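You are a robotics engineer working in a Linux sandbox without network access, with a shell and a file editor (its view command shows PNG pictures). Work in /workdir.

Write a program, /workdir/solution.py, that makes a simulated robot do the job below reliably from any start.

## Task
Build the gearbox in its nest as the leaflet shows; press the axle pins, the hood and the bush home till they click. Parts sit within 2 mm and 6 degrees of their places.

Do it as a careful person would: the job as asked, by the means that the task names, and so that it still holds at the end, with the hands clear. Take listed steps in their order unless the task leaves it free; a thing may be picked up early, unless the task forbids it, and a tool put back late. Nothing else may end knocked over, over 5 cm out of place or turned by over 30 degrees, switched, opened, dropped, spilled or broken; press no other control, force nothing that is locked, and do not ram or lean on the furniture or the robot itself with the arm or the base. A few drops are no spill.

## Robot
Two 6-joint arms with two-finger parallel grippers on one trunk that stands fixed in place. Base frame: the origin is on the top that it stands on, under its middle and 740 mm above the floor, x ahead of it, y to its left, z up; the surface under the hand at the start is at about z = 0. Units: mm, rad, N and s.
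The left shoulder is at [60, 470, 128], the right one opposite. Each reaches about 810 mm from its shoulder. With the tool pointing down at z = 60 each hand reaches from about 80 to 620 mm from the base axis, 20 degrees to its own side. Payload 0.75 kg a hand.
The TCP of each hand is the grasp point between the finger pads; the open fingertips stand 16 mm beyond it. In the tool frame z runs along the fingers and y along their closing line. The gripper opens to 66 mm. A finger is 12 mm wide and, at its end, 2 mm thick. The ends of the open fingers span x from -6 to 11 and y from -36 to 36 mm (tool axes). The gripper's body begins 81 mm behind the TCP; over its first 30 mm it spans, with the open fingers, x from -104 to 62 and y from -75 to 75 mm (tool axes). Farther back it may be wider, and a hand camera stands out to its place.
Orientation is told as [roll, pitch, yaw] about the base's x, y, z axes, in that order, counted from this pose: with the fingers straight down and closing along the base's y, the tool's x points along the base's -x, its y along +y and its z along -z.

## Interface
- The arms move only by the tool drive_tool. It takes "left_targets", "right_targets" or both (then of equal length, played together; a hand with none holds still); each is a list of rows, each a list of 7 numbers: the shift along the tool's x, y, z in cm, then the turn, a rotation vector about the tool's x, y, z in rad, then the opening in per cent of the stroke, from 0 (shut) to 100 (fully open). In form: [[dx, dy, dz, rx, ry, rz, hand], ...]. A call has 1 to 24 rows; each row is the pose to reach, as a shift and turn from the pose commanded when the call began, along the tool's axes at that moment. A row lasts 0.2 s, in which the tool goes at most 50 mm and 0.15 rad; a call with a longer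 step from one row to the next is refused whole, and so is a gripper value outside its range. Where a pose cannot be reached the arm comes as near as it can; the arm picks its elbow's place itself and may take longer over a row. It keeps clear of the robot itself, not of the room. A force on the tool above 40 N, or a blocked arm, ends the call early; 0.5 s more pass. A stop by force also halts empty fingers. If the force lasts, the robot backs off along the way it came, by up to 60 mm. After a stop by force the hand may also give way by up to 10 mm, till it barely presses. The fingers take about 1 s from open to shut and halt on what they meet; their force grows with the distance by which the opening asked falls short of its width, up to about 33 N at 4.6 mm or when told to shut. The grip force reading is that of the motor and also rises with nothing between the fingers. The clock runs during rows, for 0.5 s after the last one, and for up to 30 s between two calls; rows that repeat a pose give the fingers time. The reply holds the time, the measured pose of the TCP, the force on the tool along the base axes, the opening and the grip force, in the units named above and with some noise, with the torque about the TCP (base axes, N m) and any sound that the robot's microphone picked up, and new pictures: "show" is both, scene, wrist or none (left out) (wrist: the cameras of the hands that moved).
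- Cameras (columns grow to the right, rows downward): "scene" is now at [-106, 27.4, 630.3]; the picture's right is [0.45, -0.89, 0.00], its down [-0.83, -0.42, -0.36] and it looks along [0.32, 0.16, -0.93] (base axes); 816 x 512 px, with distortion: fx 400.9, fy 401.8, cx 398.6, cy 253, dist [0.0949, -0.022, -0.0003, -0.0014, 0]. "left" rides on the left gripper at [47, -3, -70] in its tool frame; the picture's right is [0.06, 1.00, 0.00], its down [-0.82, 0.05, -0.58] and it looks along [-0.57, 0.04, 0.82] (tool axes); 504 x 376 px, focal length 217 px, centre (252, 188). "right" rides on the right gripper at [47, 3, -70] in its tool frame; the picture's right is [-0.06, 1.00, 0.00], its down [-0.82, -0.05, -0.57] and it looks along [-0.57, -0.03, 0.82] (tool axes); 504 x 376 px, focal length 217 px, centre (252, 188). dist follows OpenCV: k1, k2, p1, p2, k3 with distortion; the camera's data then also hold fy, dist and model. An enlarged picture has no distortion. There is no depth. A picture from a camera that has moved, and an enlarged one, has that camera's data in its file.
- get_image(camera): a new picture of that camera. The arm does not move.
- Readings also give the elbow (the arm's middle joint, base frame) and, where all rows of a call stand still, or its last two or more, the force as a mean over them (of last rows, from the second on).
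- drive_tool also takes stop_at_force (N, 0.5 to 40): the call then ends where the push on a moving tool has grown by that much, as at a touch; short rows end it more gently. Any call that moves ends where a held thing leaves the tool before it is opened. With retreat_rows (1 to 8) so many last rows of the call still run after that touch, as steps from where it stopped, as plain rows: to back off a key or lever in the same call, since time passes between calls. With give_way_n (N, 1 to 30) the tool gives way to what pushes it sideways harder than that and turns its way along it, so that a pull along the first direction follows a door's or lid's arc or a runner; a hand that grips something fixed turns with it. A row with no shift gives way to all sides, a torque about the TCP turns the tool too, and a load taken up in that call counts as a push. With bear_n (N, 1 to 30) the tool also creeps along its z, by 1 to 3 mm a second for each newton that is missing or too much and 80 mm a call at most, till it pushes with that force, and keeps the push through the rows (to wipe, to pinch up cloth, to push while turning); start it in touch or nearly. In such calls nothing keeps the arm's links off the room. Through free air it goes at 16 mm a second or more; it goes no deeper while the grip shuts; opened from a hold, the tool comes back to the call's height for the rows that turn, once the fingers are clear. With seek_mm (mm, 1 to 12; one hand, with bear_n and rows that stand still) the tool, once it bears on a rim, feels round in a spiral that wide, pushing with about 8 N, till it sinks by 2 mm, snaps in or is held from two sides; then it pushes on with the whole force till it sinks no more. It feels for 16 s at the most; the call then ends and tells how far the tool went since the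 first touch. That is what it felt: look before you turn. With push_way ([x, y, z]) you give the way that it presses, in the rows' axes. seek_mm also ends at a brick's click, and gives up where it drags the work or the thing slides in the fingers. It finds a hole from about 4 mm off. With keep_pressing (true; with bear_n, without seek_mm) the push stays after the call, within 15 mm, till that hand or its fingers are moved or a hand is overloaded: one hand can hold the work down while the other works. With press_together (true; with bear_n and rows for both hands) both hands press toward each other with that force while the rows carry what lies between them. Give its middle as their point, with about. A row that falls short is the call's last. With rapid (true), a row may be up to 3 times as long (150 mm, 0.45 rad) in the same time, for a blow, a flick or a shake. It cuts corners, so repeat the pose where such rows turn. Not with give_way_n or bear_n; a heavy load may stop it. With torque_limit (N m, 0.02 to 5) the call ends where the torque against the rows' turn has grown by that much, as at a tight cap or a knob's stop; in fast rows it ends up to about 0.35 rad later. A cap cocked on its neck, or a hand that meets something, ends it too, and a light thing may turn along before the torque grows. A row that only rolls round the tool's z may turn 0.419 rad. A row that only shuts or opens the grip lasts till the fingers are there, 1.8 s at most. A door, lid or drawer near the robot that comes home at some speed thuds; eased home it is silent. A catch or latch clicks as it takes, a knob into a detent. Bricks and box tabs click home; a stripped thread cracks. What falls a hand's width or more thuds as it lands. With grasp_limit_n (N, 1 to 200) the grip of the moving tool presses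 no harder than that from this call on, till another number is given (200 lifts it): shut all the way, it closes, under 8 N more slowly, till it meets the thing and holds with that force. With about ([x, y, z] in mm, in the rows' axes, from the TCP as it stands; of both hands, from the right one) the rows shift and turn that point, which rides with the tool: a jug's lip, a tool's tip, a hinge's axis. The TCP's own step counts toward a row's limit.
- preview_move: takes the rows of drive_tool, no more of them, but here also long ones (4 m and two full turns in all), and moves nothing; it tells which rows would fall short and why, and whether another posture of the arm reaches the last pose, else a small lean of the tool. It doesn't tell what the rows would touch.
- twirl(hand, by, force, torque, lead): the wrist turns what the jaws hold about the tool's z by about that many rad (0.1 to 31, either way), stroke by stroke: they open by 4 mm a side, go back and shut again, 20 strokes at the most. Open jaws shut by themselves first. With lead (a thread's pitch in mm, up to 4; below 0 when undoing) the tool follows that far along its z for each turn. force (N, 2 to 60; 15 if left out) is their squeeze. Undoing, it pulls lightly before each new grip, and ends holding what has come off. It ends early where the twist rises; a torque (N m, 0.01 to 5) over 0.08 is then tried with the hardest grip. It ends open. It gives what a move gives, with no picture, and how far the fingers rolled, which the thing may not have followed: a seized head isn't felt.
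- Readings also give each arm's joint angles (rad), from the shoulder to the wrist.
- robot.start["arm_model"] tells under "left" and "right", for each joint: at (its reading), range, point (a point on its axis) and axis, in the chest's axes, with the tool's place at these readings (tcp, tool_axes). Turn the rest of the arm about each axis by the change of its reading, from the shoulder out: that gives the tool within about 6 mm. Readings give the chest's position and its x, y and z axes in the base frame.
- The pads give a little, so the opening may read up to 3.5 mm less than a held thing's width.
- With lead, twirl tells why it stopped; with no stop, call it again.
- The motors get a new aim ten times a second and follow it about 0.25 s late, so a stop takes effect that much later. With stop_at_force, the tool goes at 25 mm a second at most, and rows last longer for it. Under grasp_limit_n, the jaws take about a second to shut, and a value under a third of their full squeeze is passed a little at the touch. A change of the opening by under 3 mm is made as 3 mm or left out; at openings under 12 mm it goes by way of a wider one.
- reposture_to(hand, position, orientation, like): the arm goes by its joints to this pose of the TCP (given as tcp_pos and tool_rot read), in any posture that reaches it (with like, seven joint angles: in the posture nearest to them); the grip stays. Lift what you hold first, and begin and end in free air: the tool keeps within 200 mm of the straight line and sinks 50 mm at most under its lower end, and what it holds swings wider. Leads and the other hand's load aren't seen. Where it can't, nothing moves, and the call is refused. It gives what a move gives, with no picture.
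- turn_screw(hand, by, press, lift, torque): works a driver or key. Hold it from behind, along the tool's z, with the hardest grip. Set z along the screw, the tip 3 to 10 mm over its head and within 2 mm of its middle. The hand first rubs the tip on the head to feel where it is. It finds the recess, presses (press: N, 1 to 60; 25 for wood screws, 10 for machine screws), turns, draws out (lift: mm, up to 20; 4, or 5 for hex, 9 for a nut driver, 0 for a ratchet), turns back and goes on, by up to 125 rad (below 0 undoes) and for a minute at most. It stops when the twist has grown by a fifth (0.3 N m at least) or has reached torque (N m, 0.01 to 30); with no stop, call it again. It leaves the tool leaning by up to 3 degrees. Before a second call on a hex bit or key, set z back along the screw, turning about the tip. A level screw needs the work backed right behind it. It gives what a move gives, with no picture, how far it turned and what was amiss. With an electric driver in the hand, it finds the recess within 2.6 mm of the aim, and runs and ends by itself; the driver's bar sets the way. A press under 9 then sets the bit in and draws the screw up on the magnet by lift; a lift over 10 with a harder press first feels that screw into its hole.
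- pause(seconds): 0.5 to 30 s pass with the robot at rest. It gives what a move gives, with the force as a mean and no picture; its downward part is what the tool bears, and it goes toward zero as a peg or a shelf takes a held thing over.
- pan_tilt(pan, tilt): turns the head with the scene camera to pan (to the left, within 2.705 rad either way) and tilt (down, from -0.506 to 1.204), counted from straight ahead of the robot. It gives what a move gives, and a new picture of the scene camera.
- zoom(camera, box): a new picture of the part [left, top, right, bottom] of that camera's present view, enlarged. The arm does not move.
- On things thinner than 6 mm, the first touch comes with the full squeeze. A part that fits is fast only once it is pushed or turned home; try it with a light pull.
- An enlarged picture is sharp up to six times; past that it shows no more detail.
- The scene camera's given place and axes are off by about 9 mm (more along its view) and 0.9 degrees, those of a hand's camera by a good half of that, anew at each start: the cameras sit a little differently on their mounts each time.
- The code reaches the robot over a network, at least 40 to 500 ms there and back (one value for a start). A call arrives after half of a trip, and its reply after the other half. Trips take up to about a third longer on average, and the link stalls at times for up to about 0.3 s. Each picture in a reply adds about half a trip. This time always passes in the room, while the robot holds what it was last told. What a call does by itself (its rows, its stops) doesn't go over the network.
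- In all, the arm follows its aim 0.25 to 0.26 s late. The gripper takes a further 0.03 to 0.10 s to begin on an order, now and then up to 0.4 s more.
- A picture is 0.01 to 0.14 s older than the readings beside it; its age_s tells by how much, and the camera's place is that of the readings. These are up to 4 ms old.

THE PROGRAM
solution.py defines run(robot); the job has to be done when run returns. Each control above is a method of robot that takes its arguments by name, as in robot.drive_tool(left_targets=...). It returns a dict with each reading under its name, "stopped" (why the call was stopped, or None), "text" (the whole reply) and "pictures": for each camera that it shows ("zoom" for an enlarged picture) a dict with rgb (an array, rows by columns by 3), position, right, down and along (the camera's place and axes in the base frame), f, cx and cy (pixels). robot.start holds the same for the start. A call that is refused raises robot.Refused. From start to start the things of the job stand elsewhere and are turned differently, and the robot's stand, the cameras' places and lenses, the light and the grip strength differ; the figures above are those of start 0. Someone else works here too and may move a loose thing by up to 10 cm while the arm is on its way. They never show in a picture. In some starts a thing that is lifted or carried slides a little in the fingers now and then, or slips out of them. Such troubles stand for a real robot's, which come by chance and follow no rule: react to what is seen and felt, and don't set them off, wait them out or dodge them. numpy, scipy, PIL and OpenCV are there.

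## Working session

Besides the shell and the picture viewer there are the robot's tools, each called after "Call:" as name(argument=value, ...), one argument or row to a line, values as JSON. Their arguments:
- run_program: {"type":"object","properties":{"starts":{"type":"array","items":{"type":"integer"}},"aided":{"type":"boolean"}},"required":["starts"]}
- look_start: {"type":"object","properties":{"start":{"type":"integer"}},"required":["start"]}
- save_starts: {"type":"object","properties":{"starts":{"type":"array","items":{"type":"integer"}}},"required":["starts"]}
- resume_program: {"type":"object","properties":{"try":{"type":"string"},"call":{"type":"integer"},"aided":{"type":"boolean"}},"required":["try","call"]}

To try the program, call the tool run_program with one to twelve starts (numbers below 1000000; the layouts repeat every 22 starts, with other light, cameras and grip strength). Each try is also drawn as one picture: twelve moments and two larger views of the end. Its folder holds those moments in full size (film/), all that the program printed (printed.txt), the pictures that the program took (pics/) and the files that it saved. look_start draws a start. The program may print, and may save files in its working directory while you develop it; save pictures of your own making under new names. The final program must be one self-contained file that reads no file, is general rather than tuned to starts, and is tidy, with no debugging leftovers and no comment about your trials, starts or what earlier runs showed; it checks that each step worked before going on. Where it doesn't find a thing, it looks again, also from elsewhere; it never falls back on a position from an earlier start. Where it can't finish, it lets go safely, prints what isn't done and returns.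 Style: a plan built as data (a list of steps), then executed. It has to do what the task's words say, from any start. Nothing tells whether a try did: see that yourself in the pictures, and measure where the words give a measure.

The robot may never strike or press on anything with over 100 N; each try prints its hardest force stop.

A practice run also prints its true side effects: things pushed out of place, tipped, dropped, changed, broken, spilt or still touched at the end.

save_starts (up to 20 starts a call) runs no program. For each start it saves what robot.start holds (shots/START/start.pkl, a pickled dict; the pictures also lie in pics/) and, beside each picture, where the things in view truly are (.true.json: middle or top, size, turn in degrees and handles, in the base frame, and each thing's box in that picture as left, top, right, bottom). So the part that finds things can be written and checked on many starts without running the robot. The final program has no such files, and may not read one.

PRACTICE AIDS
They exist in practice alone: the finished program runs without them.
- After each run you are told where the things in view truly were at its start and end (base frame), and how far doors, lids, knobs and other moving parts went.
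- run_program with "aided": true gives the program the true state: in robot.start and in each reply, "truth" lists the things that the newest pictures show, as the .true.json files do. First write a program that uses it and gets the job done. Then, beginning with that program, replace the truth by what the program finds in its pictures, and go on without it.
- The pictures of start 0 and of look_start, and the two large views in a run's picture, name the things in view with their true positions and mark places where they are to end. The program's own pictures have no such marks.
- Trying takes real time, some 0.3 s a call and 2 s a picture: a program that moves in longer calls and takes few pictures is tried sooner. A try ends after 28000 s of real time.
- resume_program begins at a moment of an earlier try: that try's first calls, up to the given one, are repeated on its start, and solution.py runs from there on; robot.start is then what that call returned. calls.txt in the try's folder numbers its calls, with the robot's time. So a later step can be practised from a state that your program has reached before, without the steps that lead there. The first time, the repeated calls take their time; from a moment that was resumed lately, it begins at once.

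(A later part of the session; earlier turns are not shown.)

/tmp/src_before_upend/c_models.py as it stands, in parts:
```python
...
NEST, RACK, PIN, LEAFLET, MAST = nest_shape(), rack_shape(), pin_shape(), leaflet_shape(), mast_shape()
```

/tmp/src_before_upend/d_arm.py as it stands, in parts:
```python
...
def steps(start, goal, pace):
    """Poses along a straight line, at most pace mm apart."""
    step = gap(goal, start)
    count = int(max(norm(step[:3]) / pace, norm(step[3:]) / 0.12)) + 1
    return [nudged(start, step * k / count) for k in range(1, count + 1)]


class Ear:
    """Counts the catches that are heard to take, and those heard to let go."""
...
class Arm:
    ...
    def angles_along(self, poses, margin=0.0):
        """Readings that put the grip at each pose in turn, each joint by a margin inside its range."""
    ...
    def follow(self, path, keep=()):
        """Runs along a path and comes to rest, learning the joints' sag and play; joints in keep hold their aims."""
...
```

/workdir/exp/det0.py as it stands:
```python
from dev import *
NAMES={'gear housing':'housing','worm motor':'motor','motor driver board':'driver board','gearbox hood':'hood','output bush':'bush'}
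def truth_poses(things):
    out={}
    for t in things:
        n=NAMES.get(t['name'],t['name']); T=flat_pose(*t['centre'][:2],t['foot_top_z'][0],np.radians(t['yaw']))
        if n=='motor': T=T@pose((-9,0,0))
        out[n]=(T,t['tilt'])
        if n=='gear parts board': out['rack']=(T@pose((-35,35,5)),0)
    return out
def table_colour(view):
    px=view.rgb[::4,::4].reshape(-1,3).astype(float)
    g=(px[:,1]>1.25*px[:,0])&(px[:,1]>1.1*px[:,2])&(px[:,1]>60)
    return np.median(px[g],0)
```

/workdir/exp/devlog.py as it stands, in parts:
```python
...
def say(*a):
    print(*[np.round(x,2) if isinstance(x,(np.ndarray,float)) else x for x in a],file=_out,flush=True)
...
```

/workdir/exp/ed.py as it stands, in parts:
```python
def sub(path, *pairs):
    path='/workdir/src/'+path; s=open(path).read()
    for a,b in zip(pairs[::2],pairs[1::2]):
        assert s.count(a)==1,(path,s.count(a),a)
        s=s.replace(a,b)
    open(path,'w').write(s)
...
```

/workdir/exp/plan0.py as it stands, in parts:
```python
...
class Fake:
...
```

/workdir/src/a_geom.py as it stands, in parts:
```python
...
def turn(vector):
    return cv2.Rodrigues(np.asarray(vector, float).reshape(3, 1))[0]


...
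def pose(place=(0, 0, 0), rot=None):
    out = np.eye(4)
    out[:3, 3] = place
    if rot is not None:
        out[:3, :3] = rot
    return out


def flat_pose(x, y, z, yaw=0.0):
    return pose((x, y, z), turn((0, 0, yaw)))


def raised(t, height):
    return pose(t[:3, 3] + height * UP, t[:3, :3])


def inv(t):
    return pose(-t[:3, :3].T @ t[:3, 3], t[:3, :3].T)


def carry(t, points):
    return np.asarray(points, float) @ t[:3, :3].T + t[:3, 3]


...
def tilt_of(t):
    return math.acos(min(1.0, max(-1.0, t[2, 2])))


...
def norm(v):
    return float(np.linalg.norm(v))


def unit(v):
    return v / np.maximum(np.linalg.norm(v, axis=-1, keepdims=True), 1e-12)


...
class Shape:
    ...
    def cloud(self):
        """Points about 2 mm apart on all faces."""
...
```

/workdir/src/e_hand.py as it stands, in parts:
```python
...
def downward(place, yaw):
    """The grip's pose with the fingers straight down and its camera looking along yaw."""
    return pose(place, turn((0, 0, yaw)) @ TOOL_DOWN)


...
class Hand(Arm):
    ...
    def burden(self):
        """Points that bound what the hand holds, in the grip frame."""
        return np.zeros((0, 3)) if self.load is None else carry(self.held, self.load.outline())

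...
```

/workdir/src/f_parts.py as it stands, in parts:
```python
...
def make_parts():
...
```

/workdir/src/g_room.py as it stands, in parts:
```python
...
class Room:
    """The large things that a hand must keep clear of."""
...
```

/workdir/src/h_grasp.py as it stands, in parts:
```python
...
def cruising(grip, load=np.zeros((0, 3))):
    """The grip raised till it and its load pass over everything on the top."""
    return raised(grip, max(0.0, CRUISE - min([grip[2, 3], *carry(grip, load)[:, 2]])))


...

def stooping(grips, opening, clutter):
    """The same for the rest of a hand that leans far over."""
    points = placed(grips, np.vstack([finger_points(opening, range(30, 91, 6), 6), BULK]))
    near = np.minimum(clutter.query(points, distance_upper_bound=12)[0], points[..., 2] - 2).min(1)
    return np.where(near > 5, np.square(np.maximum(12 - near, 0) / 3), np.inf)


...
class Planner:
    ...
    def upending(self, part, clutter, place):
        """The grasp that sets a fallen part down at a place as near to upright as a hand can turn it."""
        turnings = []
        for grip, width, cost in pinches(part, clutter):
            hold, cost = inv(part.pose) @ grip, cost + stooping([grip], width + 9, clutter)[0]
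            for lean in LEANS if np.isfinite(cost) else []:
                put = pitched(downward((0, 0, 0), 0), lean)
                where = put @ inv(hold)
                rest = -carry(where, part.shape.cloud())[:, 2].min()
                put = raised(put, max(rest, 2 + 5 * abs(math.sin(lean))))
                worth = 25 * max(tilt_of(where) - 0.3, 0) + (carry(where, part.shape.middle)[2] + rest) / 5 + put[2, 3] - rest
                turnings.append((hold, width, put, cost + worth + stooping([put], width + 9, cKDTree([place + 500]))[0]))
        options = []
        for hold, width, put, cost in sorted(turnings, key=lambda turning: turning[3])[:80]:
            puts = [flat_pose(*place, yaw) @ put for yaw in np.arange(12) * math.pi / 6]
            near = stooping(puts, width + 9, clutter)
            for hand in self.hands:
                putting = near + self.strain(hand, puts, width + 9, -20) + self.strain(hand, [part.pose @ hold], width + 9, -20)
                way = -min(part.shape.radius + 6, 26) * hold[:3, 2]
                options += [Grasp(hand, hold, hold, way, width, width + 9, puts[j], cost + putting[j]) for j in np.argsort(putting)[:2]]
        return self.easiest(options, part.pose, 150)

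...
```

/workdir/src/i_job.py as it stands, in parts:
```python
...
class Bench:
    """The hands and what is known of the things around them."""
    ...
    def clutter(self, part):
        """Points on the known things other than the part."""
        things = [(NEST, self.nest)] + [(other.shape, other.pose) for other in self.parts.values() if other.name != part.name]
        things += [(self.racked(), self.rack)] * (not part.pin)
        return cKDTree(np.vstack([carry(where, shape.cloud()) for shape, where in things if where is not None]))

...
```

```bash
cd /workdir && cat src/a_geom.py src/b_fit.py
```

```text
import copy
import math
import re

import cv2
import numpy as np
from scipy.optimize import least_squares
from scipy.spatial import cKDTree
from scipy.spatial.transform import Rotation

# ---------------------------------------------------------------- rigid poses

UP = np.array([0.0, 0.0, 1.0])
TOOL_DOWN = np.diag([-1.0, 1.0, -1.0])


def turn(vector):
    return cv2.Rodrigues(np.asarray(vector, float).reshape(3, 1))[0]


def turn_of(matrix):
    return Rotation.from_matrix(matrix).as_rotvec()


def pose(place=(0, 0, 0), rot=None):
    out = np.eye(4)
    out[:3, 3] = place
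    if rot is not None:
        out[:3, :3] = rot
    return out


def flat_pose(x, y, z, yaw=0.0):
    return pose((x, y, z), turn((0, 0, yaw)))


def raised(t, height):
    return pose(t[:3, 3] + height * UP, t[:3, :3])


def inv(t):
    return pose(-t[:3, :3].T @ t[:3, 3], t[:3, :3].T)


def carry(t, points):
    return np.asarray(points, float) @ t[:3, :3].T + t[:3, 3]


def nudged(t, step):
    """The pose shifted by step[:3] and turned about its own origin by step[3:], both in the outer axes."""
    return pose(t[:3, 3] + step[:3], turn(step[3:]) @ t[:3, :3])


def gap(a, b):
    """The step that nudges b onto a."""
    return np.r_[a[:3, 3] - b[:3, 3], turn_of(a[:3, :3] @ b[:3, :3].T)]


def yaw_of(t):
    return math.atan2(t[1, 0], t[0, 0])


def tilt_of(t):
    return math.acos(min(1.0, max(-1.0, t[2, 2])))


def wrap(angle):
    return (angle + math.pi) % (2 * math.pi) - math.pi


def norm(v):
    return float(np.linalg.norm(v))


def unit(v):
    return v / np.maximum(np.linalg.norm(v, axis=-1, keepdims=True), 1e-12)


def spread(*sigmas):
    """Information matrix of independent errors."""
    return np.diag(1.0 / np.square(np.array(sigmas, float)))


# ---------------------------------------------------------------- shapes


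def circle(r, x=0.0, y=0.0, sides=24, phase=0.0):
    a = phase + np.arange(sides) * 2 * math.pi / sides
    return np.c_[x + r * np.cos(a), y + r * np.sin(a)]


def oblong(length, width, r=0.0, x=0.0, y=0.0, steps=4):
    corners = [(1, 1), (-1, 1), (-1, -1), (1, -1)]
    if r == 0:
        return np.array([(x + i * length / 2, y + j * width / 2) for i, j in corners])
    out = []
    for k, (i, j) in enumerate(corners):
        for a in (k + np.linspace(0, 1, steps + 1)) * math.pi / 2:
            out.append((x + i * (length / 2 - r) + r * math.cos(a), y + j * (width / 2 - r) + r * math.sin(a)))
    return np.array(out)


class Shape:
    """Four-sided faces that hide things, and the edges between them that a picture can show."""

    def __init__(self):
        self.quads, self.colours, self.rows = [], [], []
        self.swatches, self._cloud = {}, None

    def loft(self, levels, colour, place=None, ends=(True, True), mute=(), soft=(), edges=True, crease=0.6):
        """A skin over outlines [(outline, z), ...] that run up the outside, over the top and down any inside.

        Levels in mute give no edge, and those in soft only where they form the silhouette.
        """
        rings = [np.c_[o, np.full(len(o), z)] if z is not None else np.asarray(o, float) for o, z in levels]
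        first = int(ends[0])
        if ends[0]:
            rings.insert(0, np.tile(rings[0].mean(0), (len(rings[0]), 1)))
        if ends[1]:
            rings.append(np.tile(rings[-1].mean(0), (len(rings[0]), 1)))
        rings = np.array(rings if place is None else [carry(place, r) for r in rings])
        ahead = np.roll(rings, -1, 1)
        quads = np.stack([rings[:-1], ahead[:-1], ahead[1:], rings[1:]], 2)
        normals = unit(np.cross(quads[:, :, 2] - quads[:, :, 0], quads[:, :, 3] - quads[:, :, 1]))
        self.quads.append(quads.reshape(-1, 4, 3))
        self.colours += [colour] * (quads.shape[0] * quads.shape[1])
        if not edges:
            return self
        for k in range(first, first + len(levels)):
            if k - first not in mute:
                below, above = normals[max(k - 1, 0)], normals[min(k, len(normals) - 1)]
                self._edges(rings[k], ahead[k], below, above, np.full(len(below), k - first not in soft))
        for k in range(first, first + len(levels) - 1):
            before = np.roll(normals[k], 1, 0)
            self._edges(rings[k], rings[k + 1], before, normals[k], (before * normals[k]).sum(1) < crease)
        return self

    def lathe(self, profile, colour, x=0.0, y=0.0, sides=24, **more):
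        return self.loft([(circle(r, x, y, sides), z) for r, z in profile], colour, **more)

    def block(self, xs, ys, zs, colour, **more):
        outline = oblong(xs[1] - xs[0], ys[1] - ys[0], 0, sum(xs) / 2, sum(ys) / 2)
        return self.loft([(outline, zs[0]), (outline, zs[1])], colour, **more)

    def decal(self, outline, z, colour):
        return self.loft([(outline, z + 0.02)], colour, ends=(False, True))

    def add(self, other, place):
        self.quads.append(carry(place, other.quads))
        self.colours += list(other.colours)
        rot = place[:3, :3].T
        self._edges(carry(place, other.a), carry(place, other.b), other.n1 @ rot, other.n2 @ rot, other.sharp)
        return self

    def _edges(self, a, b, n1, n2, sharp):
        self.rows.append(np.c_[a, b, n1, n2, sharp])

    def done(self):
        self.quads = np.concatenate(self.quads)
        self.colours = np.array(self.colours, float)
        rows = np.concatenate(self.rows) if self.rows else np.zeros((0, 13))
        self.a, self.b, self.n1, self.n2, self.sharp = rows[:, :3], rows[:, 3:6], rows[:, 6:9], rows[:, 9:12], rows[:, 12] > 0
        self.normals = unit(np.cross(self.quads[:, 2] - self.quads[:, 0], self.quads[:, 3] - self.quads[:, 1]))
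        corners = self.quads.reshape(-1, 3)
        self.low, self.high = corners.min(0), corners.max(0)
        self.middle = (self.low + self.high) / 2
        self.radius = float(np.linalg.norm(corners - self.middle, axis=1).max())
        return self

    def cloud(self):
        """Points about 2 mm apart on all faces."""
        if self._cloud is None:
            patches = []
            for a, b, c, d in self.quads:
                u = np.linspace(0, 1, int(max(norm(b - a), norm(c - d)) / 2) + 2)[:, None, None]
                v = np.linspace(0, 1, int(max(norm(d - a), norm(c - b)) / 2) + 2)[None, :, None]
                patches.append(((a + u * (b - a)) * (1 - v) + (d + u * (c - d)) * v).reshape(-1, 3))
            points = np.concatenate(patches)
            self._cloud = points[np.unique(np.round(points), axis=0, return_index=True)[1]]
        return self._cloud

    def hits(self, eye, points):
        """For rays from eye to points: the share of the way at which the first face is met, and that face."""
        height = ((self.quads[:, 0] - eye) * self.normals).sum(1)
        front = np.flatnonzero(height < -1e-6)
        share, face = np.full(len(points), np.inf), np.full(len(points), -1)
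        rays = points - eye
        to_middle = self.middle - eye
        along = unit(rays) @ to_middle
        near = np.flatnonzero(to_middle @ to_middle - along ** 2 < self.radius ** 2)
        if len(front) == 0 or len(near) == 0:
            return share, face
        q = self.quads[front] - eye
        walls = np.cross(np.roll(q, -1, 1), q).astype(np.float32)
        rays32 = rays[near].astype(np.float32)
        inside = rays32 @ walls[:, 0].T >= 0
        for k in (1, 2, 3):
            inside &= rays32 @ walls[:, k].T >= 0
        i, j = np.nonzero(inside)
        t = height[front[j]] / np.minimum((rays[near[i]] * self.normals[front[j]]).sum(1), -1e-9)
        order = np.argsort(-t)
        share[near[i[order]]] = t[order]
        face[near[i[order]]] = front[j[order]]
        return share, face

    def hides(self, eye, points, slack=0.25):
        share = self.hits(eye, points)[0]
        return share < 1 - slack / np.linalg.norm(points - eye, axis=1)


# ---------------------------------------------------------------- pictures


class View:
    """A pinhole picture; frame is the camera's pose (x right, y down, z along)."""

    def __init__(self, picture):
        self.rgb = np.ascontiguousarray(picture["rgb"])
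        self.f, self.cx, self.cy = float(picture["f"]), float(picture["cx"]), float(picture["cy"])
        self.height, self.width = self.rgb.shape[:2]
        axes = np.array([picture["right"], picture["down"], picture["along"]], float).T
        self.read = pose(picture["position"], Rotation.from_matrix(axes).as_matrix())
        self.frame = self.read
        self.gain = np.ones(3)
        self.covers, self.hidden = [], np.zeros((self.height, self.width), bool)
        self.memo = {}

    def around(self, point, span):
        """The part of the picture that shows span mm round a point."""
        pixel, depth = self.project(point)
        half = span / 2 * self.f / depth
        size = np.array([self.width, self.height])
        low = np.clip(pixel - half, 0, size - 16).astype(int)
        high = np.clip(pixel + half, low + 16, size).astype(int)
        part = copy.copy(self)
        part.rgb, part.memo = np.ascontiguousarray(self.rgb[low[1]:high[1], low[0]:high[0]]), {}
        part.hidden = self.hidden[low[1]:high[1], low[0]:high[0]]
        (part.cx, part.cy), (part.width, part.height) = (self.cx, self.cy) - low, high - low
        return part

    def project(self, points):
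        """Pixels (array indices) and depths of points."""
        c = carry(inv(self.frame), points)
        z = np.maximum(c[..., 2], 1e-3)
        return np.stack([self.cx - 0.5 + self.f * c[..., 0] / z, self.cy - 0.5 + self.f * c[..., 1] / z], -1), c[..., 2]

    def rays(self, pixels):
        pixels = np.asarray(pixels, float)
        x, y = (pixels[..., 0] + 0.5 - self.cx) / self.f, (pixels[..., 1] + 0.5 - self.cy) / self.f
        return np.stack([x, y, np.ones_like(x)], -1) @ self.frame[:3, :3].T

    def on_level(self, pixels, z):
        rays = self.rays(pixels)
        return self.frame[:3, 3] + rays * ((z - self.frame[2, 3]) / rays[..., 2:])

    def inside(self, pixels, margin=2):
        u, v = pixels[..., 0], pixels[..., 1]
        return (u > margin) & (v > margin) & (u < self.width - 1 - margin) & (v < self.height - 1 - margin)

    def sample(self, pixels, blur=0):
        if blur not in self.memo:
            image = self.rgb.astype(np.float32)
            self.memo[blur] = cv2.GaussianBlur(image, (0, 0), blur) if blur else image
        grid = np.asarray(pixels, np.float32).reshape(len(pixels), -1, 2)
        out = cv2.remap(self.memo[blur], grid, None, cv2.INTER_LINEAR, borderMode=cv2.BORDER_REPLICATE)
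        return out.reshape(pixels.shape[:-1] + (3,))

    def cells(self, points):
        """The rows and columns where points show, and which of them do."""
        pixels = self.project(points)[0] + 0.5
        u, v = np.clip(pixels[..., 0], 0, self.width - 1).astype(int), np.clip(pixels[..., 1], 0, self.height - 1).astype(int)
        return (v, u), self.inside(pixels, 0)

    def lookup(self, image, points):
        """The values that a map of this picture's size has where the points show."""
        cells, shown = self.cells(points)
        return image[cells] * shown

    def cover(self, shape, where):
        """Notes a thing that stands in front of all else."""
        self.covers = self.covers + [(shape, where)]
        mask = np.zeros(self.hidden.shape, np.uint8)
        for corners in self.project(carry(where, shape.quads))[0]:
            cv2.fillConvexPoly(mask, np.round(corners).astype(np.int32), 1)
        self.hidden = self.hidden | (mask > 0)

    def clear(self, points, others=()):
        """Which points lie in the picture with nothing known in front of them."""
        pixels, depth = self.project(points)
        ok = (depth > 5) & self.inside(pixels)
        for shape, where in list(self.covers) + list(others):
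            if ok.any():
                back = inv(where)
                ok[ok] = ~shape.hides(carry(back, self.frame[:3, 3]), carry(back, points[ok]))
        return ok


# ---------------------------------------------------------------- fitting shapes to pictures


def edge_points(shape, where, view, pitch=5.0, others=(), most=500):
    """Points along the shape's edges that the view should show: (edge, share along it)."""
    eye = carry(inv(where), view.frame[:3, 3])
    sight = unit(eye - (shape.a + shape.b) / 2)
    f1, f2 = (sight * shape.n1).sum(1) > 0.02, (sight * shape.n2).sum(1) > 0.02
    edges = np.flatnonzero((f1 ^ f2) | (shape.sharp & f1 & f2))
    (pa, da), (pb, db) = view.project(carry(where, shape.a[edges])), view.project(carry(where, shape.b[edges]))
    size = np.array([view.width, view.height])
    shown = (np.minimum(da, db) > 5) & (np.maximum(pa, pb) > 0).all(1) & (np.minimum(pa, pb) < size).all(1)
    edges, lengths = edges[shown], np.minimum(np.linalg.norm(pa - pb, axis=1)[shown], 3000.0)
    if len(edges) == 0:
        return edges, np.zeros(0)
    ends = np.cumsum(lengths)
    marks = np.arange(pitch / 2, ends[-1], pitch)
    k = np.searchsorted(ends, marks)
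    edge, share = edges[k], 1 - (ends[k] - marks) / lengths[k]
    points = shape.a[edge] + share[:, None] * (shape.b[edge] - shape.a[edge])
    keep = np.flatnonzero(view.inside(view.project(carry(where, points))[0]))
    keep = keep[np.linspace(0, len(keep) - 1, min(len(keep), 2 * most)).astype(int)]
    keep = keep[view.clear(carry(where, points[keep]), [(shape, where)] + list(others))]
    keep = keep[np.linspace(0, len(keep) - 1, min(len(keep), most)).astype(int)]
    return edge[keep], share[keep]


class Probe:
    """Brightness and colour steps found across the expected edges of a shape in one view."""

    def __init__(self, shape, where, view, reach, others=(), pitch=4.0, most=500):
        self.view = view
        self.edge, self.share = edge_points(shape, where, view, pitch, others, most)
        self.count = len(self.edge)
        if self.count == 0:
            return
        run = shape.b[self.edge] - shape.a[self.edge]
        self.points = shape.a[self.edge] + self.share[:, None] * run
        self.pixels = view.project(carry(where, self.points))[0]
        along = unit(view.project(carry(where, self.points + 0.05 * unit(run)))[0] - self.pixels)
        self.across = np.c_[-along[:, 1], along[:, 0]]
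        step = max(1.0, reach / 16)
        offsets = np.arange(-int(reach / step) - 4, int(reach / step) + 5) * step
        side = np.arange(-2, 3) * (1.5 if view.f > 600 else 1.0) * step
        grid = (self.pixels[:, None, None] + offsets[None, :, None, None] * self.across[:, None, None]
                + side[None, None, :, None] * along[:, None, None])
        profile = view.sample(grid, 0 if step < 1.5 else round(step * 0.6, 1)).mean(2)
        slope = (profile[:, 3:-1] - profile[:, 1:-3]) * 0.3 + (profile[:, 4:] - profile[:, :-4]) * 0.1
        slope = np.sqrt(np.square(slope).mean(2))
        level = cv2.blur(profile.mean(2), (5, 1))[:, 2:-2]
        left, mid, right = slope[:, :-2], slope[:, 1:-1], slope[:, 2:]
        floor = 0.5 + 0.012 * level[:, 1:-1] + 1.5 * np.percentile(slope, 25)
        weight = np.where((mid > left) & (mid >= right), 1 / (1 + (floor / np.maximum(mid, 1e-6)) ** 3), 0)
        offset = offsets[3:-3] + step * 0.5 * (left - right) / np.minimum(left - 2 * mid + right, -1e-6)
        best = np.argsort(-weight, 1)[:, :8]
        self.weight, self.offset = np.take_along_axis(weight, best, 1), np.take_along_axis(offset, best, 1)
        self.offset[self.weight == 0] = 1e3

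    def match(self, where, sigma):
        """Weights, misses in pixels and their derivatives by a nudge of the pose."""
        view = self.view
        points = carry(where, self.points)
        pixels, depth = view.project(points)
        miss = self.offset - ((pixels - self.pixels) * self.across).sum(1)[:, None]
        like = self.weight * np.exp(-0.5 * np.square(miss / sigma))
        total = like.sum(1)
        mean = (like * miss).sum(1) / np.maximum(total, 1e-9)
        centred = (pixels + 0.5 - [view.cx, view.cy]) / view.f
        by_point = np.c_[self.across, -(self.across * centred).sum(1)] * (view.f / np.maximum(depth, 5))[:, None]
        by_point = by_point @ view.frame[:3, :3].T
        return total / (total + 0.15), mean, np.c_[by_point, np.cross(points - where[:3, 3], by_point)], like.max(1)


class Fit:
    def __init__(self, where, score=0.0, count=0, info=None):
        self.pose, self.score, self.count = where, score, count
        self.info = np.zeros((6, 6)) if info is None else info


def best_of(fits):
    return max(fits, key=lambda fit: fit.score, default=Fit(np.eye(4)))


def refine(shape, start, views, prior, reach=3.0, others=(), anchor=None, most=500):
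    """The pose near start that best lays the shape's edges on the views; reach is how far off they may be, in mm."""
    where, anchor = start, start if anchor is None else anchor
    scales = [v.f / max(norm(carry(start, shape.middle) - v.frame[:3, 3]), 40.0) for v in views]
    finest = [1.0 if v.f > 600 else 0.7 for v in views]
    width, fit = reach / 2, Fit(start)
    while True:
        last = all(width * s <= 1.3 * f for s, f in zip(scales, finest))
        probes = [Probe(shape, where, v, max(3 * width * s, 4), others, most=most) for v, s in zip(views, scales)]
        if sum(p.count for p in probes) < 8:
            return Fit(where)
        for shrink in (1.0, 1.0, 0.8, 0.8, 0.6, 0.6, 0.5):
            info, push, score = np.zeros((6, 6)), np.zeros(6), 0.0
            for probe, scale, fine in zip(probes, scales, finest):
                if probe.count:
                    sigma = max(width * scale * shrink, fine)
                    weight, miss, jac, best = probe.match(where, sigma)
                    weight = weight / sigma ** 2 / max(2.0, probe.count / 60)
                    info += jac.T @ (jac * weight[:, None])
                    push += jac.T @ (weight * miss)
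                    score += best.sum()
            where = nudged(where, np.linalg.solve(info + prior, push + prior @ gap(anchor, where)))
        count = sum(p.count for p in probes)
        fit = Fit(where, score / count, count, info)
        if last:
            return fit
        width *= 0.42


def edge_maps(view, slack):
    """For eight directions, how near each pixel is to an edge of that direction; with the maps' scale."""
    key = ("edges", round(slack))
    if key not in view.memo:
        scale = min(1.0, 3.0 / max(key[1], 1))
        image = cv2.resize(view.rgb.astype(np.float32), None, fx=max(scale, 0.5), fy=max(scale, 0.5), interpolation=cv2.INTER_AREA)
        image = cv2.GaussianBlur(image, (0, 0), 0.9)
        gx, gy = cv2.Sobel(image, cv2.CV_32F, 1, 0, scale=0.125), cv2.Sobel(image, cv2.CV_32F, 0, 1, scale=0.125)
        xx, yy, xy = (gx * gx).mean(2), (gy * gy).mean(2), (gx * gy).mean(2)
        size, angle = np.sqrt(xx + yy), 0.5 * np.arctan2(2 * xy, xx - yy)
        floor = 0.6 + 0.025 * image.mean(2) + 2 * np.percentile(size, 25)
        strength = size ** 2 / (size ** 2 + floor ** 2)
        wide = max(1, round(key[1] * max(scale, 0.5)))
        kernel = cv2.getStructuringElement(cv2.MORPH_ELLIPSE, (2 * wide - 1, 2 * wide - 1))
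        maps = [cv2.dilate(strength * np.cos(angle - k * math.pi / 8) ** 16, kernel) for k in range(8)]
        maps = np.array([cv2.GaussianBlur(m, (0, 0), 0.6 * wide) for m in maps])
        maps -= 0.5 * maps.mean(0)
        view.memo[key] = (np.pad(maps, ((0, 0), (1, 1), (1, 1))), max(scale, 0.5))
    return view.memo[key]


def sweep(shape, starts, shifts, view, slack, keep=3):
    """The best few of all the poses in starts, each moved by each of the shifts; slack in pixels."""
    maps, scale = edge_maps(view, slack)
    found = []
    for start in starts:
        edge, share = edge_points(shape, start, view, most=160)
        if len(edge) < 8:
            continue
        run = (shape.b[edge] - shape.a[edge]) @ start[:3, :3].T
        points = carry(start, shape.a[edge]) + share[:, None] * run
        along = view.project(points + 0.05 * unit(run))[0] - view.project(points)[0]
        way = np.round(np.arctan2(along[:, 0], -along[:, 1]) * 8 / math.pi).astype(int) % 8
        pixels = (view.project(points[None] + shifts[:, None])[0] + 0.5) * scale + 1
        u = np.clip(pixels[..., 0], 0, maps.shape[2] - 1).astype(int)
        v = np.clip(pixels[..., 1], 0, maps.shape[1] - 1).astype(int)
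        score = maps[way, v, u].mean(1)
        for _ in range(keep):
            k = int(np.argmax(score))
            found.append((float(score[k]), nudged(start, np.r_[shifts[k], 0, 0, 0])))
            score[np.abs(pixels[:, ::20] - pixels[k, ::20]).max((1, 2)) < 2.5 * slack * scale] = -1
    found.sort(key=lambda item: -item[0])
    return [where for _, where in found[:keep]]


def lattice(axes, reaches, steps):
    """Shifts along the given axes, out to each reach in the given steps."""
    ticks = [np.arange(-round(r / s), round(r / s) + 1) * s for r, s in zip(reaches, steps)]
    return np.stack(np.meshgrid(*ticks), -1).reshape(-1, len(ticks)) @ np.asarray(axes, float)


def sight_axes(view, point):
    """Two axes across the line of sight to a point, and one along it."""
    along = unit(point - view.frame[:3, 3])
    right = unit(np.cross(view.frame[:3, 1], along))
    return np.array([right, np.cross(along, right), along])
```

```bash
cd /workdir && time ./r exp/plan0.py 0 1 2 3 7 10 12 19; ls runs | tail -30; cat exp/ed.py
```

```text
025_start91
025_start92
026_start88
026_start91
026_start92
026_start93
026_start94
027_start101
027_start89
027_start92
027_start93
027_start94
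027_start96
028_start100
028_start102
028_start103
028_start104
028_start95
028_start97
028_start98
028_start99
029_start103
029_start97
029_start98
031_start105
031_start106
031_start107
031_start108
031_start109
031_start112
def sub(path, *pairs):
    path='/workdir/src/'+path; s=open(path).read()
    for a,b in zip(pairs[::2],pairs[1::2]):
        assert s.count(a)==1,(path,s.count(a),a)
        s=s.replace(a,b)
    open(path,'w').write(s)
def between(path,a,b,new):
    path='/workdir/src/'+path; s=open(path).read(); i=s.index(a); j=s.index(b,i) if b else len(s)
    open(path,'w').write(s[:i]+new+s[j:])Traceback (most recent call last):
  File "/workdir/exp/plan0.py", line 13, in <module>
    robot=Fake(pickle.load(open('shots/0/start.pkl','rb'))); hands=[Hand(robot,'right'),Hand(robot,'left')]
                                                                    ~~~~^^^^^^^^^^^^^^^
TypeError: Hand.__init__() missing 1 required positional argument: 'ear'

real	0m1.247s
user	0m0.710s
sys	0m0.187s
```

```bash
cd /workdir && sed -i "s/Hand(robot,'right'),Hand(robot,'left')/Hand(robot,'right',Ear()),Hand(robot,'left',Ear())/" exp/plan0.py && time ./r exp/plan0.py 0 1 2 3 7 10 12 19; cat r; cat exp/det0.py | head -30
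```

```text
0 3 housin r c7.2 p-12 s-42 r0 tw88/3 | motor r c5.6 p0 s0 r0 tw-158/4 | white  l c6.1 p-24 s0 r0 tw2/-61 | hood l c7.6 p0 s-42 r0 tw-34/-2
1 3 motor r c9.4 p24 s0 r0 tw-38/10 | hood NONE ALT l c0.0 p0 s0 r0 tw2
2 3 housin r c6.6 p0 s7 r0 tw-82/2 | motor r c11.2 p12 s0 r0 tw-14/3 | driver r c6.9 p-24 s0 r0 tw46/91 | bush l c6.3 p-24 s0 r0 tw-24/-3
3 3 
7 3 housin r c7.6 p-12 s-42 r0 tw-108/3 | motor NONE ALT r c2.1 p-24 s0 r0 tw-2 | white  l c6.1 p-24 s0 r0 tw4/-61 | hood l c9.2 p0 s-42 r0 tw126/-2
10 3 driver l c13.6 p0 s0 r0 tw-66/84 ALT l c12.9 p0 s0 r0 tw-66
12 4 motor r c5.8 p0 s0 r0 tw164/10 | driver l c12.0 p0 s0 r0 tw57/-6 ALT l c11.6 p0 s0 r0 tw57 | output l c12.3 p-12 s0 r0 tw2/5 ALT l c12.0 p-12 s0 r0 tw2
19 3 
#!/bin/bash
cd /workdir; PYTHONPATH=/workdir:/workdir/exp:$PYTHONPATH exec python3 "$@"
from dev import *
NAMES={'gear housing':'housing','worm motor':'motor','motor driver board':'driver board','gearbox hood':'hood','output bush':'bush'}
def truth_poses(things):
    out={}
    for t in things:
        n=NAMES.get(t['name'],t['name']); T=flat_pose(*t['centre'][:2],t['foot_top_z'][0],np.radians(t['yaw']))
        if n=='motor': T=T@pose((-9,0,0))
        out[n]=(T,t['tilt'])
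        if n=='gear parts board': out['rack']=(T@pose((-35,35,5)),0)
    return out
def table_colour(view):
    px=view.rgb[::4,::4].reshape(-1,3).astype(float)
    g=(px[:,1]>1.25*px[:,0])&(px[:,1]>1.1*px[:,2])&(px[:,1]>60)
    return np.median(px[g],0)
real	0m27.937s
user	0m26.217s
sys	0m0.340s
```

```bash
cd /workdir && cat > exp/upend.py <<'E'
from plan0 import *
from scipy.spatial import ConvexHull
COM={'motor':(1.5,0,7.4),'driver board':(0,0,4.5),'white gear':(0,0,3.2),'red gear':(0,0,3.0),'output gear':(0,0,6.5),'bush':(0,0,6),'pin 1':(0,0,12)}
def settle(part,T):
    """quasi-static fall: gradient descent of the height of the centre of mass"""
    P=part.shape.cloud(); P=P[ConvexHull(P).vertices]-COM[part.name]; d=T[2,:3].copy(); R=T[:3,:3].copy()
    for step in [0.01]*500+[0.002]*100:
        W=P@R.T; k=np.argmin(W[:,2]); v=-W[k,:2]
        if norm(v)>1e-6: R=turn(np.r_[-unit(v)[1],unit(v)[0],0]*step)@R
    c=carry(T,COM[part.name]); out=pose(np.r_[c[:2],0],R)@pose(-np.array(COM[part.name])); return raised(out,-carry(out,part.shape.cloud())[:,2].min())
if __name__=='__main__':
    robot=Fake(pickle.load(open('shots/0/start.pkl','rb'))); hands=[Hand(robot,'right',Ear()),Hand(robot,'left',Ear())]
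    for h in hands: h.q=h.angles_along([downward((300,h.sign*300,200),-h.sign*.6)])[0]; h.aim=h.q
    room=Room(); room.leaflet=flat_pose(-70,-100,0); pl=Planner(robot,hands,room); parts=make_parts()
    nest=flat_pose(130,20,0,np.pi/2); tree=cKDTree(carry(nest,NEST.cloud())); rs=np.random.RandomState(1)
    for n in sys.argv[1:]:
        p=parts[n]; seen=[]
        for k in range(25):
            T=settle(p,pose((250+rs.randn()*30,rs.randn()*120,0),Rotation.random(random_state=rs).as_matrix()))
            key=T[2,:3] if not p.round else T[2,2:3]
            if tilt_of(T)<0.2 or any(norm(key-o)<0.2 for o in seen): continue
            seen.append(key); s=f'{n} up={np.round(T[2,:3],2)} tilt {np.degrees(tilt_of(T)):.0f}'
            for it in range(4):
                p.pose=T; t0=time.time(); g=pl.upending(p,tree,np.array([260,0,0.]))
                if g is None: s+=' NONE'; break
                W=g.seat@inv(g.hold); T=settle(p,W)
                s+=f' | {g.hand.side[0]} c{g.cost:.0f} w{g.width:.1f} lean {np.degrees(np.arcsin((p.pose@g.pick)[2,0])):.0f}/{np.degrees(np.arcsin(g.seat[2,0])):.0f} z{(p.pose@g.pick)[2,3]:.1f} put {np.degrees(tilt_of(W)):.0f} drop {carry(W,p.shape.cloud())[:,2].min():.1f} -> {np.degrees(tilt_of(T)):.0f} ({time.time()-t0:.0f}s)'
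                if tilt_of(T)<0.2: break
            print(s,flush=True)
E
time ./r exp/upend.py motor "driver board" "white gear" "red gear" "output gear" bush
```

```text
motor up=[-0. -0. -1.] tilt 180 | r c42 w42.2 lean 44/-54 z7.7 put 82 drop 0.0 -> 90 (3s) | l c9 w42.2 lean -44/33 z10.0 put 14 drop 0.0 -> 0 (2s)
motor up=[0. 1. 0.] tilt 90 | l c8 w42.2 lean 33/-44 z10.0 put 14 drop 0.0 -> 0 (2s)
motor up=[-0. -1. -0.] tilt 90 | l c8 w42.2 lean 44/-33 z10.0 put 14 drop 0.0 -> 0 (2s)
driver board up=[-0. -0. -1.] tilt 180 | r c40 w30.0 lean 44/-54 z7.5 put 82 drop -0.0 -> 100 (2s) | l c10 w12.1 lean -44/44 z8.1 put 13 drop 0.0 -> 0 (2s)
driver board up=[-0.78 -0.   -0.62] tilt 129 | l c24 w16.0 lean 44/-54 z10.7 put 31 drop 0.0 -> 0 (1s)
driver board up=[ 0.   -0.99 -0.17] tilt 100 | l c11 w12.1 lean 44/-44 z9.2 put 13 drop 0.0 -> 0 (2s)
driver board up=[ 0.78  0.   -0.63] tilt 129 | l c22 w16.0 lean 44/-54 z10.7 put 31 drop 0.0 -> 0 (2s)
driver board up=[-0.    0.99 -0.17] tilt 100 | r c11 w12.1 lean -44/44 z8.1 put 13 drop 0.0 -> 0 (2s)
white gear up=[ 0.  0. -1.] tilt 180 | r c42 w28.0 lean 44/-54 z7.1 put 82 drop 0.0 -> 90 (8s) | l c9 w28.0 lean -44/33 z13.9 put 14 drop -0.0 -> 0 (1s)
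white gear up=[-1.   -0.09 -0.  ] tilt 90 | r c8 w27.9 lean 43/-33 z12.8 put 14 drop 0.0 -> 0 (1s)
red gear up=[ 0. -0. -1.] tilt 180 | r c42 w31.8 lean 44/-54 z7.0 put 82 drop 0.0 -> 90 (9s) | l c9 w32.0 lean -43/33 z14.9 put 14 drop 0.0 -> 0 (1s)
red gear up=[ 0.98  0.21 -0.  ] tilt 90 | l c9 w32.0 lean 33/-44 z16.0 put 14 drop -0.0 -> 0 (1s)
output gear up=[-0.72 -0.3  -0.62] tilt 129 | l c21 w14.0 lean -54/44 z9.5 put 31 drop 0.0 -> 0 (2s)
output gear up=[-0.  0. -1.] tilt 180 | r c42 w37.1 lean 44/-54 z10.0 put 82 drop 0.0 -> 128 (11s) | l c21 w37.7 lean -54/44 z13.5 put 30 drop 0.0 -> 0 (2s)
bush up=[ 0. -0. -1.] tilt 180 | r c42 w25.0 lean 44/-54 z6.6 put 82 drop 0.0 -> 90 (7s) | l c8 w25.0 lean -44/33 z12.5 put 14 drop 0.0 -> 0 (1s)
bush up=[-0.13  0.99  0.  ] tilt 90 | l c9 w25.0 lean -32/44 z15.3 put 14 drop -0.0 -> 0 (2s)
real	1m13.108s
user	1m8.980s
sys	0m0.305s
```

```bash
cd /workdir && for f in $(grep -l "slipped" runs/*/out.txt); do echo "## $f"; grep -v "settle\|creep\|again\|search\|other" $f | grep -B4 -A3 "slipped" | cut -c1-200 | head -24; done 2>/dev/null | head -120
```

```text
## runs/025_start90/out.txt
  sight motor [0.55 0.55 0.55] 0.81 0.65 [  72.47 -275.05    0.48] 3.33 [ 1.44 -3.21 -2.02  1.72  0.58  0.02] pic 102
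  plan right 0.5 pitch 0.0 shift [0. 0.] twist [-13.53 -71.22]
  shut 18.6 [ 0.07 -0.16  0.57 -0.21  0.09 -0.06]
   ! 343 drive_tool stopped in row 20 (right hand): the held thing left the tool; the commanded pose is now the measured one None []
SETBACK the motor slipped out of the fingers
  plan left 5.91 pitch 24.06 shift [0. 0.] twist [-66.22  -4.28]
  sight motor [0.25 0.24 0.24] 0.33 0.22 [201.32   0.78  -8.34] 3.22 [ -6.66 -12.36  -8.7   -0.31  -3.99   8.99] pic 140
SETBACK the motor is not where it was
## runs/028_start104/out.txt
  sight red gear [0.48 0.47 0.46] 0.85 0.68 [154.31 161.78  12.21] 0.2 [ 0.26 -0.64 -0.87 -0.38  1.35 12.62] pic 156
  plan left 0.0 pitch 0.0 shift [0. 0.] twist [-2.76  6.46]
  shut 10.5 [ 0.04 -0.21  0.57 -0.2  -0.11  0.1 ]
   ! 576 drive_tool stopped in row 12 (left hand): the held thing left the tool; the commanded pose is now the measured one None []
SETBACK the red gear slipped out of the fingers
  plan left 5.6 pitch 0.0 shift [0. 0.] twist [-17.44   6.46]
  sight red gear [0.21 0.2  0.19] 0.27 0.15 [116.81  48.26   9.47] 26.1 [-3.33 -2.47 -4.53 24.6   9.39 12.12] pic 218
SETBACK the red gear is not where it was
## runs/028_start99/out.txt
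  sight housing [0.53 0.53 0.53] 0.67 0.49 [  57.35 -150.57    4.33] 0.51 [-1.47 -0.09  1.03  0.31  0.69  0.06] pic 41
  plan right 1.13 pitch 0.0 shift [0. 0.] twist [86.07  6.91]
  shut 57.0 [-0.41 -0.36  0.15  0.13  0.31  0.04]
   ! 72 drive_tool stopped in row 5 (right hand): the held thing left the tool; the commanded pose is now the measured one None []
SETBACK the housing slipped out of the fingers
  plan right 1.16 pitch 0.0 shift [0. 0.] twist [87.34  6.91]
  sight housing [0.54 0.54 0.54] 0.67 0.51 [  56.19 -147.46    4.38] 0.45 [-1.73 -0.09  1.78  0.48  1.87 -0.2 ] pic 64
  plan right 1.14 pitch 0.0 shift [0. 0.] twist [86.86  6.91]
```

```bash
cd /workdir && cat > /tmp/p.py <<'E'
from ed import *
sub('h_grasp.py','def stooping(grips, opening, clutter):','def stooping(grips, opening, clutter=None):',
'''    near = np.minimum(clutter.query(points, distance_upper_bound=12)[0], points[..., 2] - 2).min(1)
''','''    near = points[..., 2].min(1) - 2
    if clutter is not None:
        near = np.minimum(near, clutter.query(points, distance_upper_bound=12)[0].min(1))
''','stooping([put], width + 9, cKDTree([place + 500]))','stooping([put], width + 9)')
E
./r /tmp/p.py
cat > exp/drop.py <<'E'

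# dev: drops parts on purpose
_rs=None; WANT=None
_trav=Bench.travel
def _drop_travel(self,hand,goal):
    global _rs,WANT
    if _rs is None:
        _rs=np.random.RandomState(int(abs(self.robot.start['right_tcp_pos'][0]*1000+self.robot.start['left_tcp_pos'][1]*10))%99991+SEED)
        WANT=list(_rs.choice(POOL,COUNT,replace=False)); say('WILL DROP',WANT)
    part=hand.load
    if part is not None and part.name in WANT and unit(hand.grasp.way)[2]>0.99:
        WANT.remove(part.name)
        load=hand.burden(); start,above=cruising(hand.grip,load),cruising(goal,load)
        route=self.room.route(hand,start,above,hand.opening,load); k=int(len(route)*_rs.uniform(*SHARE))+1
        path=hand.angles_along(steps(hand.grip,start,14)+route[:k+2]); self.views=[]
        say('DROP',part.name,route[k-1][:3,3])
        if len(path)>3: hand.follow(path[:-3])
        hand.jaws=min(66,hand.grasp.width+12)
        hand.follow(path[-3:])
    return _trav(self,hand,goal)
Bench.travel=_drop_travel
_insp=Bench.inspect
def _inspect(self,part,place):
    f=_insp(self,part,place)
    if 'truth' in self.robot.start:
        for t in self.robot.robot.get_image(camera='scene').get('truth',[]):
            if part.name.split()[0] in t['name'] and 'parts board' not in t['name']: say('   TRUTH',t['name'],t['centre'],'tilt',t.get('tilt'))
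    return f
Bench.inspect=_inspect
E
cat > /tmp/cfg.py <<'E'
SEED=0; COUNT=4; SHARE=(0.25,0.8); POOL=['motor','driver board','white gear','yellow gear','red gear','output gear','bush','hood','housing']
E
./build exp/devlog.py exp/drop.py /tmp/cfg.py && echo ok
```

```text
ok
```

Call:
run_program(
  starts=[3,4,11,15],
  aided=true,
)

```text
start 3: the program ran to its end; ended at 1192 s after 819 calls; force stops 0; side effects: gearbox gear2 is still touched; picture: runs/032_start3/film.png
truly, at the start (base frame, mm): gear housing middle [64.0, -153.0, 20.0], turned -16.0 degrees; white gear middle [179.0, 237.0, 18.0], turned 89.0 degrees; yellow gear middle [180.0, 297.0, 18.0], turned 89.0 degrees; red gear middle [179.0, 177.0, 18.0], turned 89.0 degrees; output gear middle [235.0, 41.0, 10.0], turned -130.0 degrees; worm motor middle [265.0, -186.0, 8.0], turned -15.0 degrees; motor driver board middle [179.0, -360.0, 7.0], turned 15.0 degrees; gearbox hood middle [-48.0, 186.0, 10.0], turned 37.0 degrees; output bush middle [306.0, -284.0, 6.0], turned -47.0 degrees; gear parts board middle [134.0, 237.0, 9.0], turned 89.0 degrees; housing parts board middle [100.0, -220.0, 6.0], turned 85.0 degrees
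truly, at the end (base frame, mm): gear housing middle [130.0, 20.0, 23.0], turned 90.0 degrees; white gear middle [121.0, 5.0, 20.0], turned 67.0 degrees; yellow gear middle [132.0, 22.0, 24.0], turned 60.0 degrees; red gear middle [236.0, -2.0, 21.0], turned -4.0 degrees; output gear middle [235.0, 41.0, 10.0], turned -130.0 degrees; worm motor middle [139.0, -15.0, 19.0], turned 90.0 degrees; motor driver board middle [115.0, -25.0, 23.0], turned 90.0 degrees; axle pin middle [122.0, 4.0, 23.0], turned 90.0 degrees; gearbox hood middle [-48.0, 186.0, 10.0], turned 37.0 degrees; output bush middle [306.0, -284.0, 6.0], turned -47.0 degrees; housing parts board middle [100.0, -220.0, 6.0], turned 85.0 degrees; gear parts board middle [135.0, 235.0, 9.0], turned 90.0 degrees; gearbox leaflet middle [-173.0, -152.0, 133.0], turned 88.0 degrees
Setback: the housing slipped out of the fingers
Setback: the driver board slipped out of the fingers
Setback: the red gear slipped out of the fingers
Setback: the fingers missed the red gear
Setback: the fingers missed the red gear
Setback: row 19 steps farther than a row can; nothing moved
Setback: the red gear has moved
Setback: the red gear has moved
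Setback: row 8 steps farther than a row can; nothing moved
Setback: row 7 steps farther than a row can; nothing moved
Setback: row 7 steps farther than a row can; nothing moved
Setback: row 7 steps farther than a row can; nothing moved
Setback: row 7 steps farther than a row can; nothing moved
Setback: row 7 steps farther than a row can; nothing moved
Setback: row 7 steps farther than a row can; nothing moved
Setback: row 7 steps farther than a row can; nothing moved
Not done: put the red gear on its pin; put the output gear on its shaft; press the hood home; press the bush home

start 4: the program crashed; ended at 892 s after 578 calls; force stops 0; side effects: none; picture: runs/032_start4/film.png
truly, at the start (base frame, mm): gear housing middle [31.0, -176.0, 20.0], turned 164.0 degrees; white gear middle [167.0, 213.0, 18.0], turned 82.0 degrees; yellow gear middle [175.0, 272.0, 18.0], turned 82.0 degrees; red gear middle [158.0, 154.0, 18.0], turned 82.0 degrees; output gear middle [256.0, 102.0, 10.0], turned -34.0 degrees; worm motor middle [223.0, 34.0, 8.0], turned -54.0 degrees; motor driver board middle [309.0, -34.0, 7.0], turned -85.0 degrees; gearbox hood middle [-116.0, 233.0, 10.0], turned 89.0 degrees; output bush middle [278.0, -271.0, 6.0], turned -48.0 degrees; housing parts board middle [122.0, -181.0, 6.0], turned 93.0 degrees; gear parts board middle [122.0, 219.0, 9.0], turned 82.0 degrees
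truly, at the end (base frame, mm): gear housing middle [130.0, 20.0, 23.0], turned 90.0 degrees; white gear middle [122.0, 4.0, 20.0], turned 9.0 degrees; yellow gear middle [231.0, -29.0, 14.0], turned -60.0 degrees; output gear middle [256.0, 102.0, 10.0], turned -34.0 degrees; worm motor middle [138.0, -15.0, 19.0], turned 90.0 degrees; motor driver board middle [115.0, -25.0, 23.0], turned -90.0 degrees; axle pin middle [122.0, 5.0, 23.0], turned 75.0 degrees; axle pin middle [132.0, 22.0, 24.0], turned 87.0 degrees; axle pin middle [121.0, 40.0, 23.0], turned 90.0 degrees; output bush middle [278.0, -271.0, 6.0], turned -48.0 degrees; housing parts board middle [122.0, -181.0, 6.0], turned 93.0 degrees
Setback: the housing slipped out of the fingers
Setback: the yellow gear slipped out of the fingers
Setback: the yellow gear has moved
Setback: the yellow gear has moved
Setback: the yellow gear has moved
Traceback (most recent call last):
  File "solution.py", line 2272, in run
    try: _run(spy)
         ~~~~^^^^^
  File "solution.py", line 2227, in run
    if not carry_out(job, action, arguments):
           ~~~~~~~~~^^^^^^^^^^^^^^^^^^^^^^^^
  File "solution.py", line 2215, in carry_out
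    action(job, *arguments)
    ~~~~~~^^^^^^^^^^^^^^^^^
  File "solution.py", line 2007, in fit
    hand = self.bring(part)
  File "solution.py", line 2015, in bring
    self.stand_up(part)
    ~~~~~~~~~~~~~^^^^^^
  File "solution.py", line 1978, in stand_up
    self.find(part)
    ~~~~~~~~~^^^^^^
  File "solution.py", line 1738, in find
    part.pose = believed(self.track_down(part), part.name)
                         ~~~~~~~~~~~~~~~^^^^^^
  File "solution.py", line 1687, in track_down
    places = [upright.pose[:3, 3]] * (upright.score > LIKELY)
             ~~~~~~~~~~~~~~~~~~~~~~^~~~~~~~~~~~~~~~~~~~~~~~~~
TypeError: can't multiply sequence by non-int of type 'numpy.bool'

start 11: the program ran to its end; ended at 1136 s after 793 calls; force stops 2, the hardest at 49 N; side effects: none; picture: runs/032_start11/film.png
truly, at the start (base frame, mm): gear housing middle [66.0, -155.0, 20.0], turned 177.0 degrees; white gear middle [227.0, 272.0, 18.0], turned 68.0 degrees; yellow gear middle [249.0, 327.0, 18.0], turned 68.0 degrees; red gear middle [205.0, 216.0, 18.0], turned 68.0 degrees; output gear middle [253.0, 121.0, 10.0], turned 6.0 degrees; worm motor middle [234.0, -17.0, 8.0], turned 49.0 degrees; motor driver board middle [21.0, -283.0, 10.0], turned -148.0 degrees; gearbox hood middle [-17.0, 235.0, 10.0], turned -4.0 degrees; output bush middle [204.0, -385.0, 6.0], turned -171.0 degrees; gear parts board middle [185.0, 289.0, 9.0], turned 68.0 degrees; housing parts board middle [87.0, -188.0, 6.0], turned 81.0 degrees
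truly, at the end (base frame, mm): 
Setback: the motor slipped out of the fingers
Setback: no hand can take the motor as it lies
Setback: the yellow gear slipped out of the fingers
Setback: the output gear slipped out of the fingers
Setback: the bush slipped out of the fingers
Setback: the bush has moved
Setback: the fingers missed the bush
Setback: the bush has moved
Setback: the bush has moved
Setback: the bush has moved
Setback: the fingers missed the bush
Not done: press the bush home

start 15: the program ran to its end; ended at 1034 s after 820 calls; force stops 5, the hardest at 51 N; side effects: none; picture: runs/032_start15/film.png
truly, at the start (base frame, mm): gear housing middle [10.0, -187.0, 19.0], turned 70.0 degrees; white gear middle [283.0, 233.0, 18.0], turned 73.0 degrees; yellow gear middle [301.0, 290.0, 18.0], turned 73.0 degrees; red gear middle [265.0, 176.0, 18.0], turned 73.0 degrees; output gear middle [74.0, 126.0, 10.0], turned -152.0 degrees; worm motor middle [316.0, -139.0, 8.0], turned -60.0 degrees; motor driver board middle [284.0, -301.0, 7.0], turned -53.0 degrees; gearbox hood middle [-35.0, 200.0, 10.0], turned -66.0 degrees; output bush middle [263.0, -214.0, 6.0], turned 123.0 degrees; gear parts board middle [240.0, 246.0, 9.0], turned 73.0 degrees; housing parts board middle [107.0, -195.0, 6.0], turned 87.0 degrees
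truly, at the end (base frame, mm): gear housing middle [130.0, 20.0, 23.0], turned 90.0 degrees; output gear middle [131.0, 63.0, 38.0], turned -136.0 degrees; gearbox hood middle [130.0, 20.0, 28.0], turned 90.0 degrees; output bush middle [230.0, -147.0, 6.0], turned 131.0 degrees; gear parts board middle [241.0, 247.0, 9.0], turned 73.0 degrees; housing parts board middle [107.0, -195.0, 6.0], turned 87.0 degrees
Setback: the motor slipped out of the fingers
Setback: the driver board is not where it was
Setback: the white gear slipped out of the fingers
Setback: the yellow gear slipped out of the fingers
Setback: the bush slipped out of the fingers
Setback: the fingers missed the bush
Setback: the fingers missed the bush
Setback: the bush has moved
Setback: the fingers missed the bush
Setback: the fingers missed the bush
Setback: the fingers missed the bush
Not done: press the bush home
```

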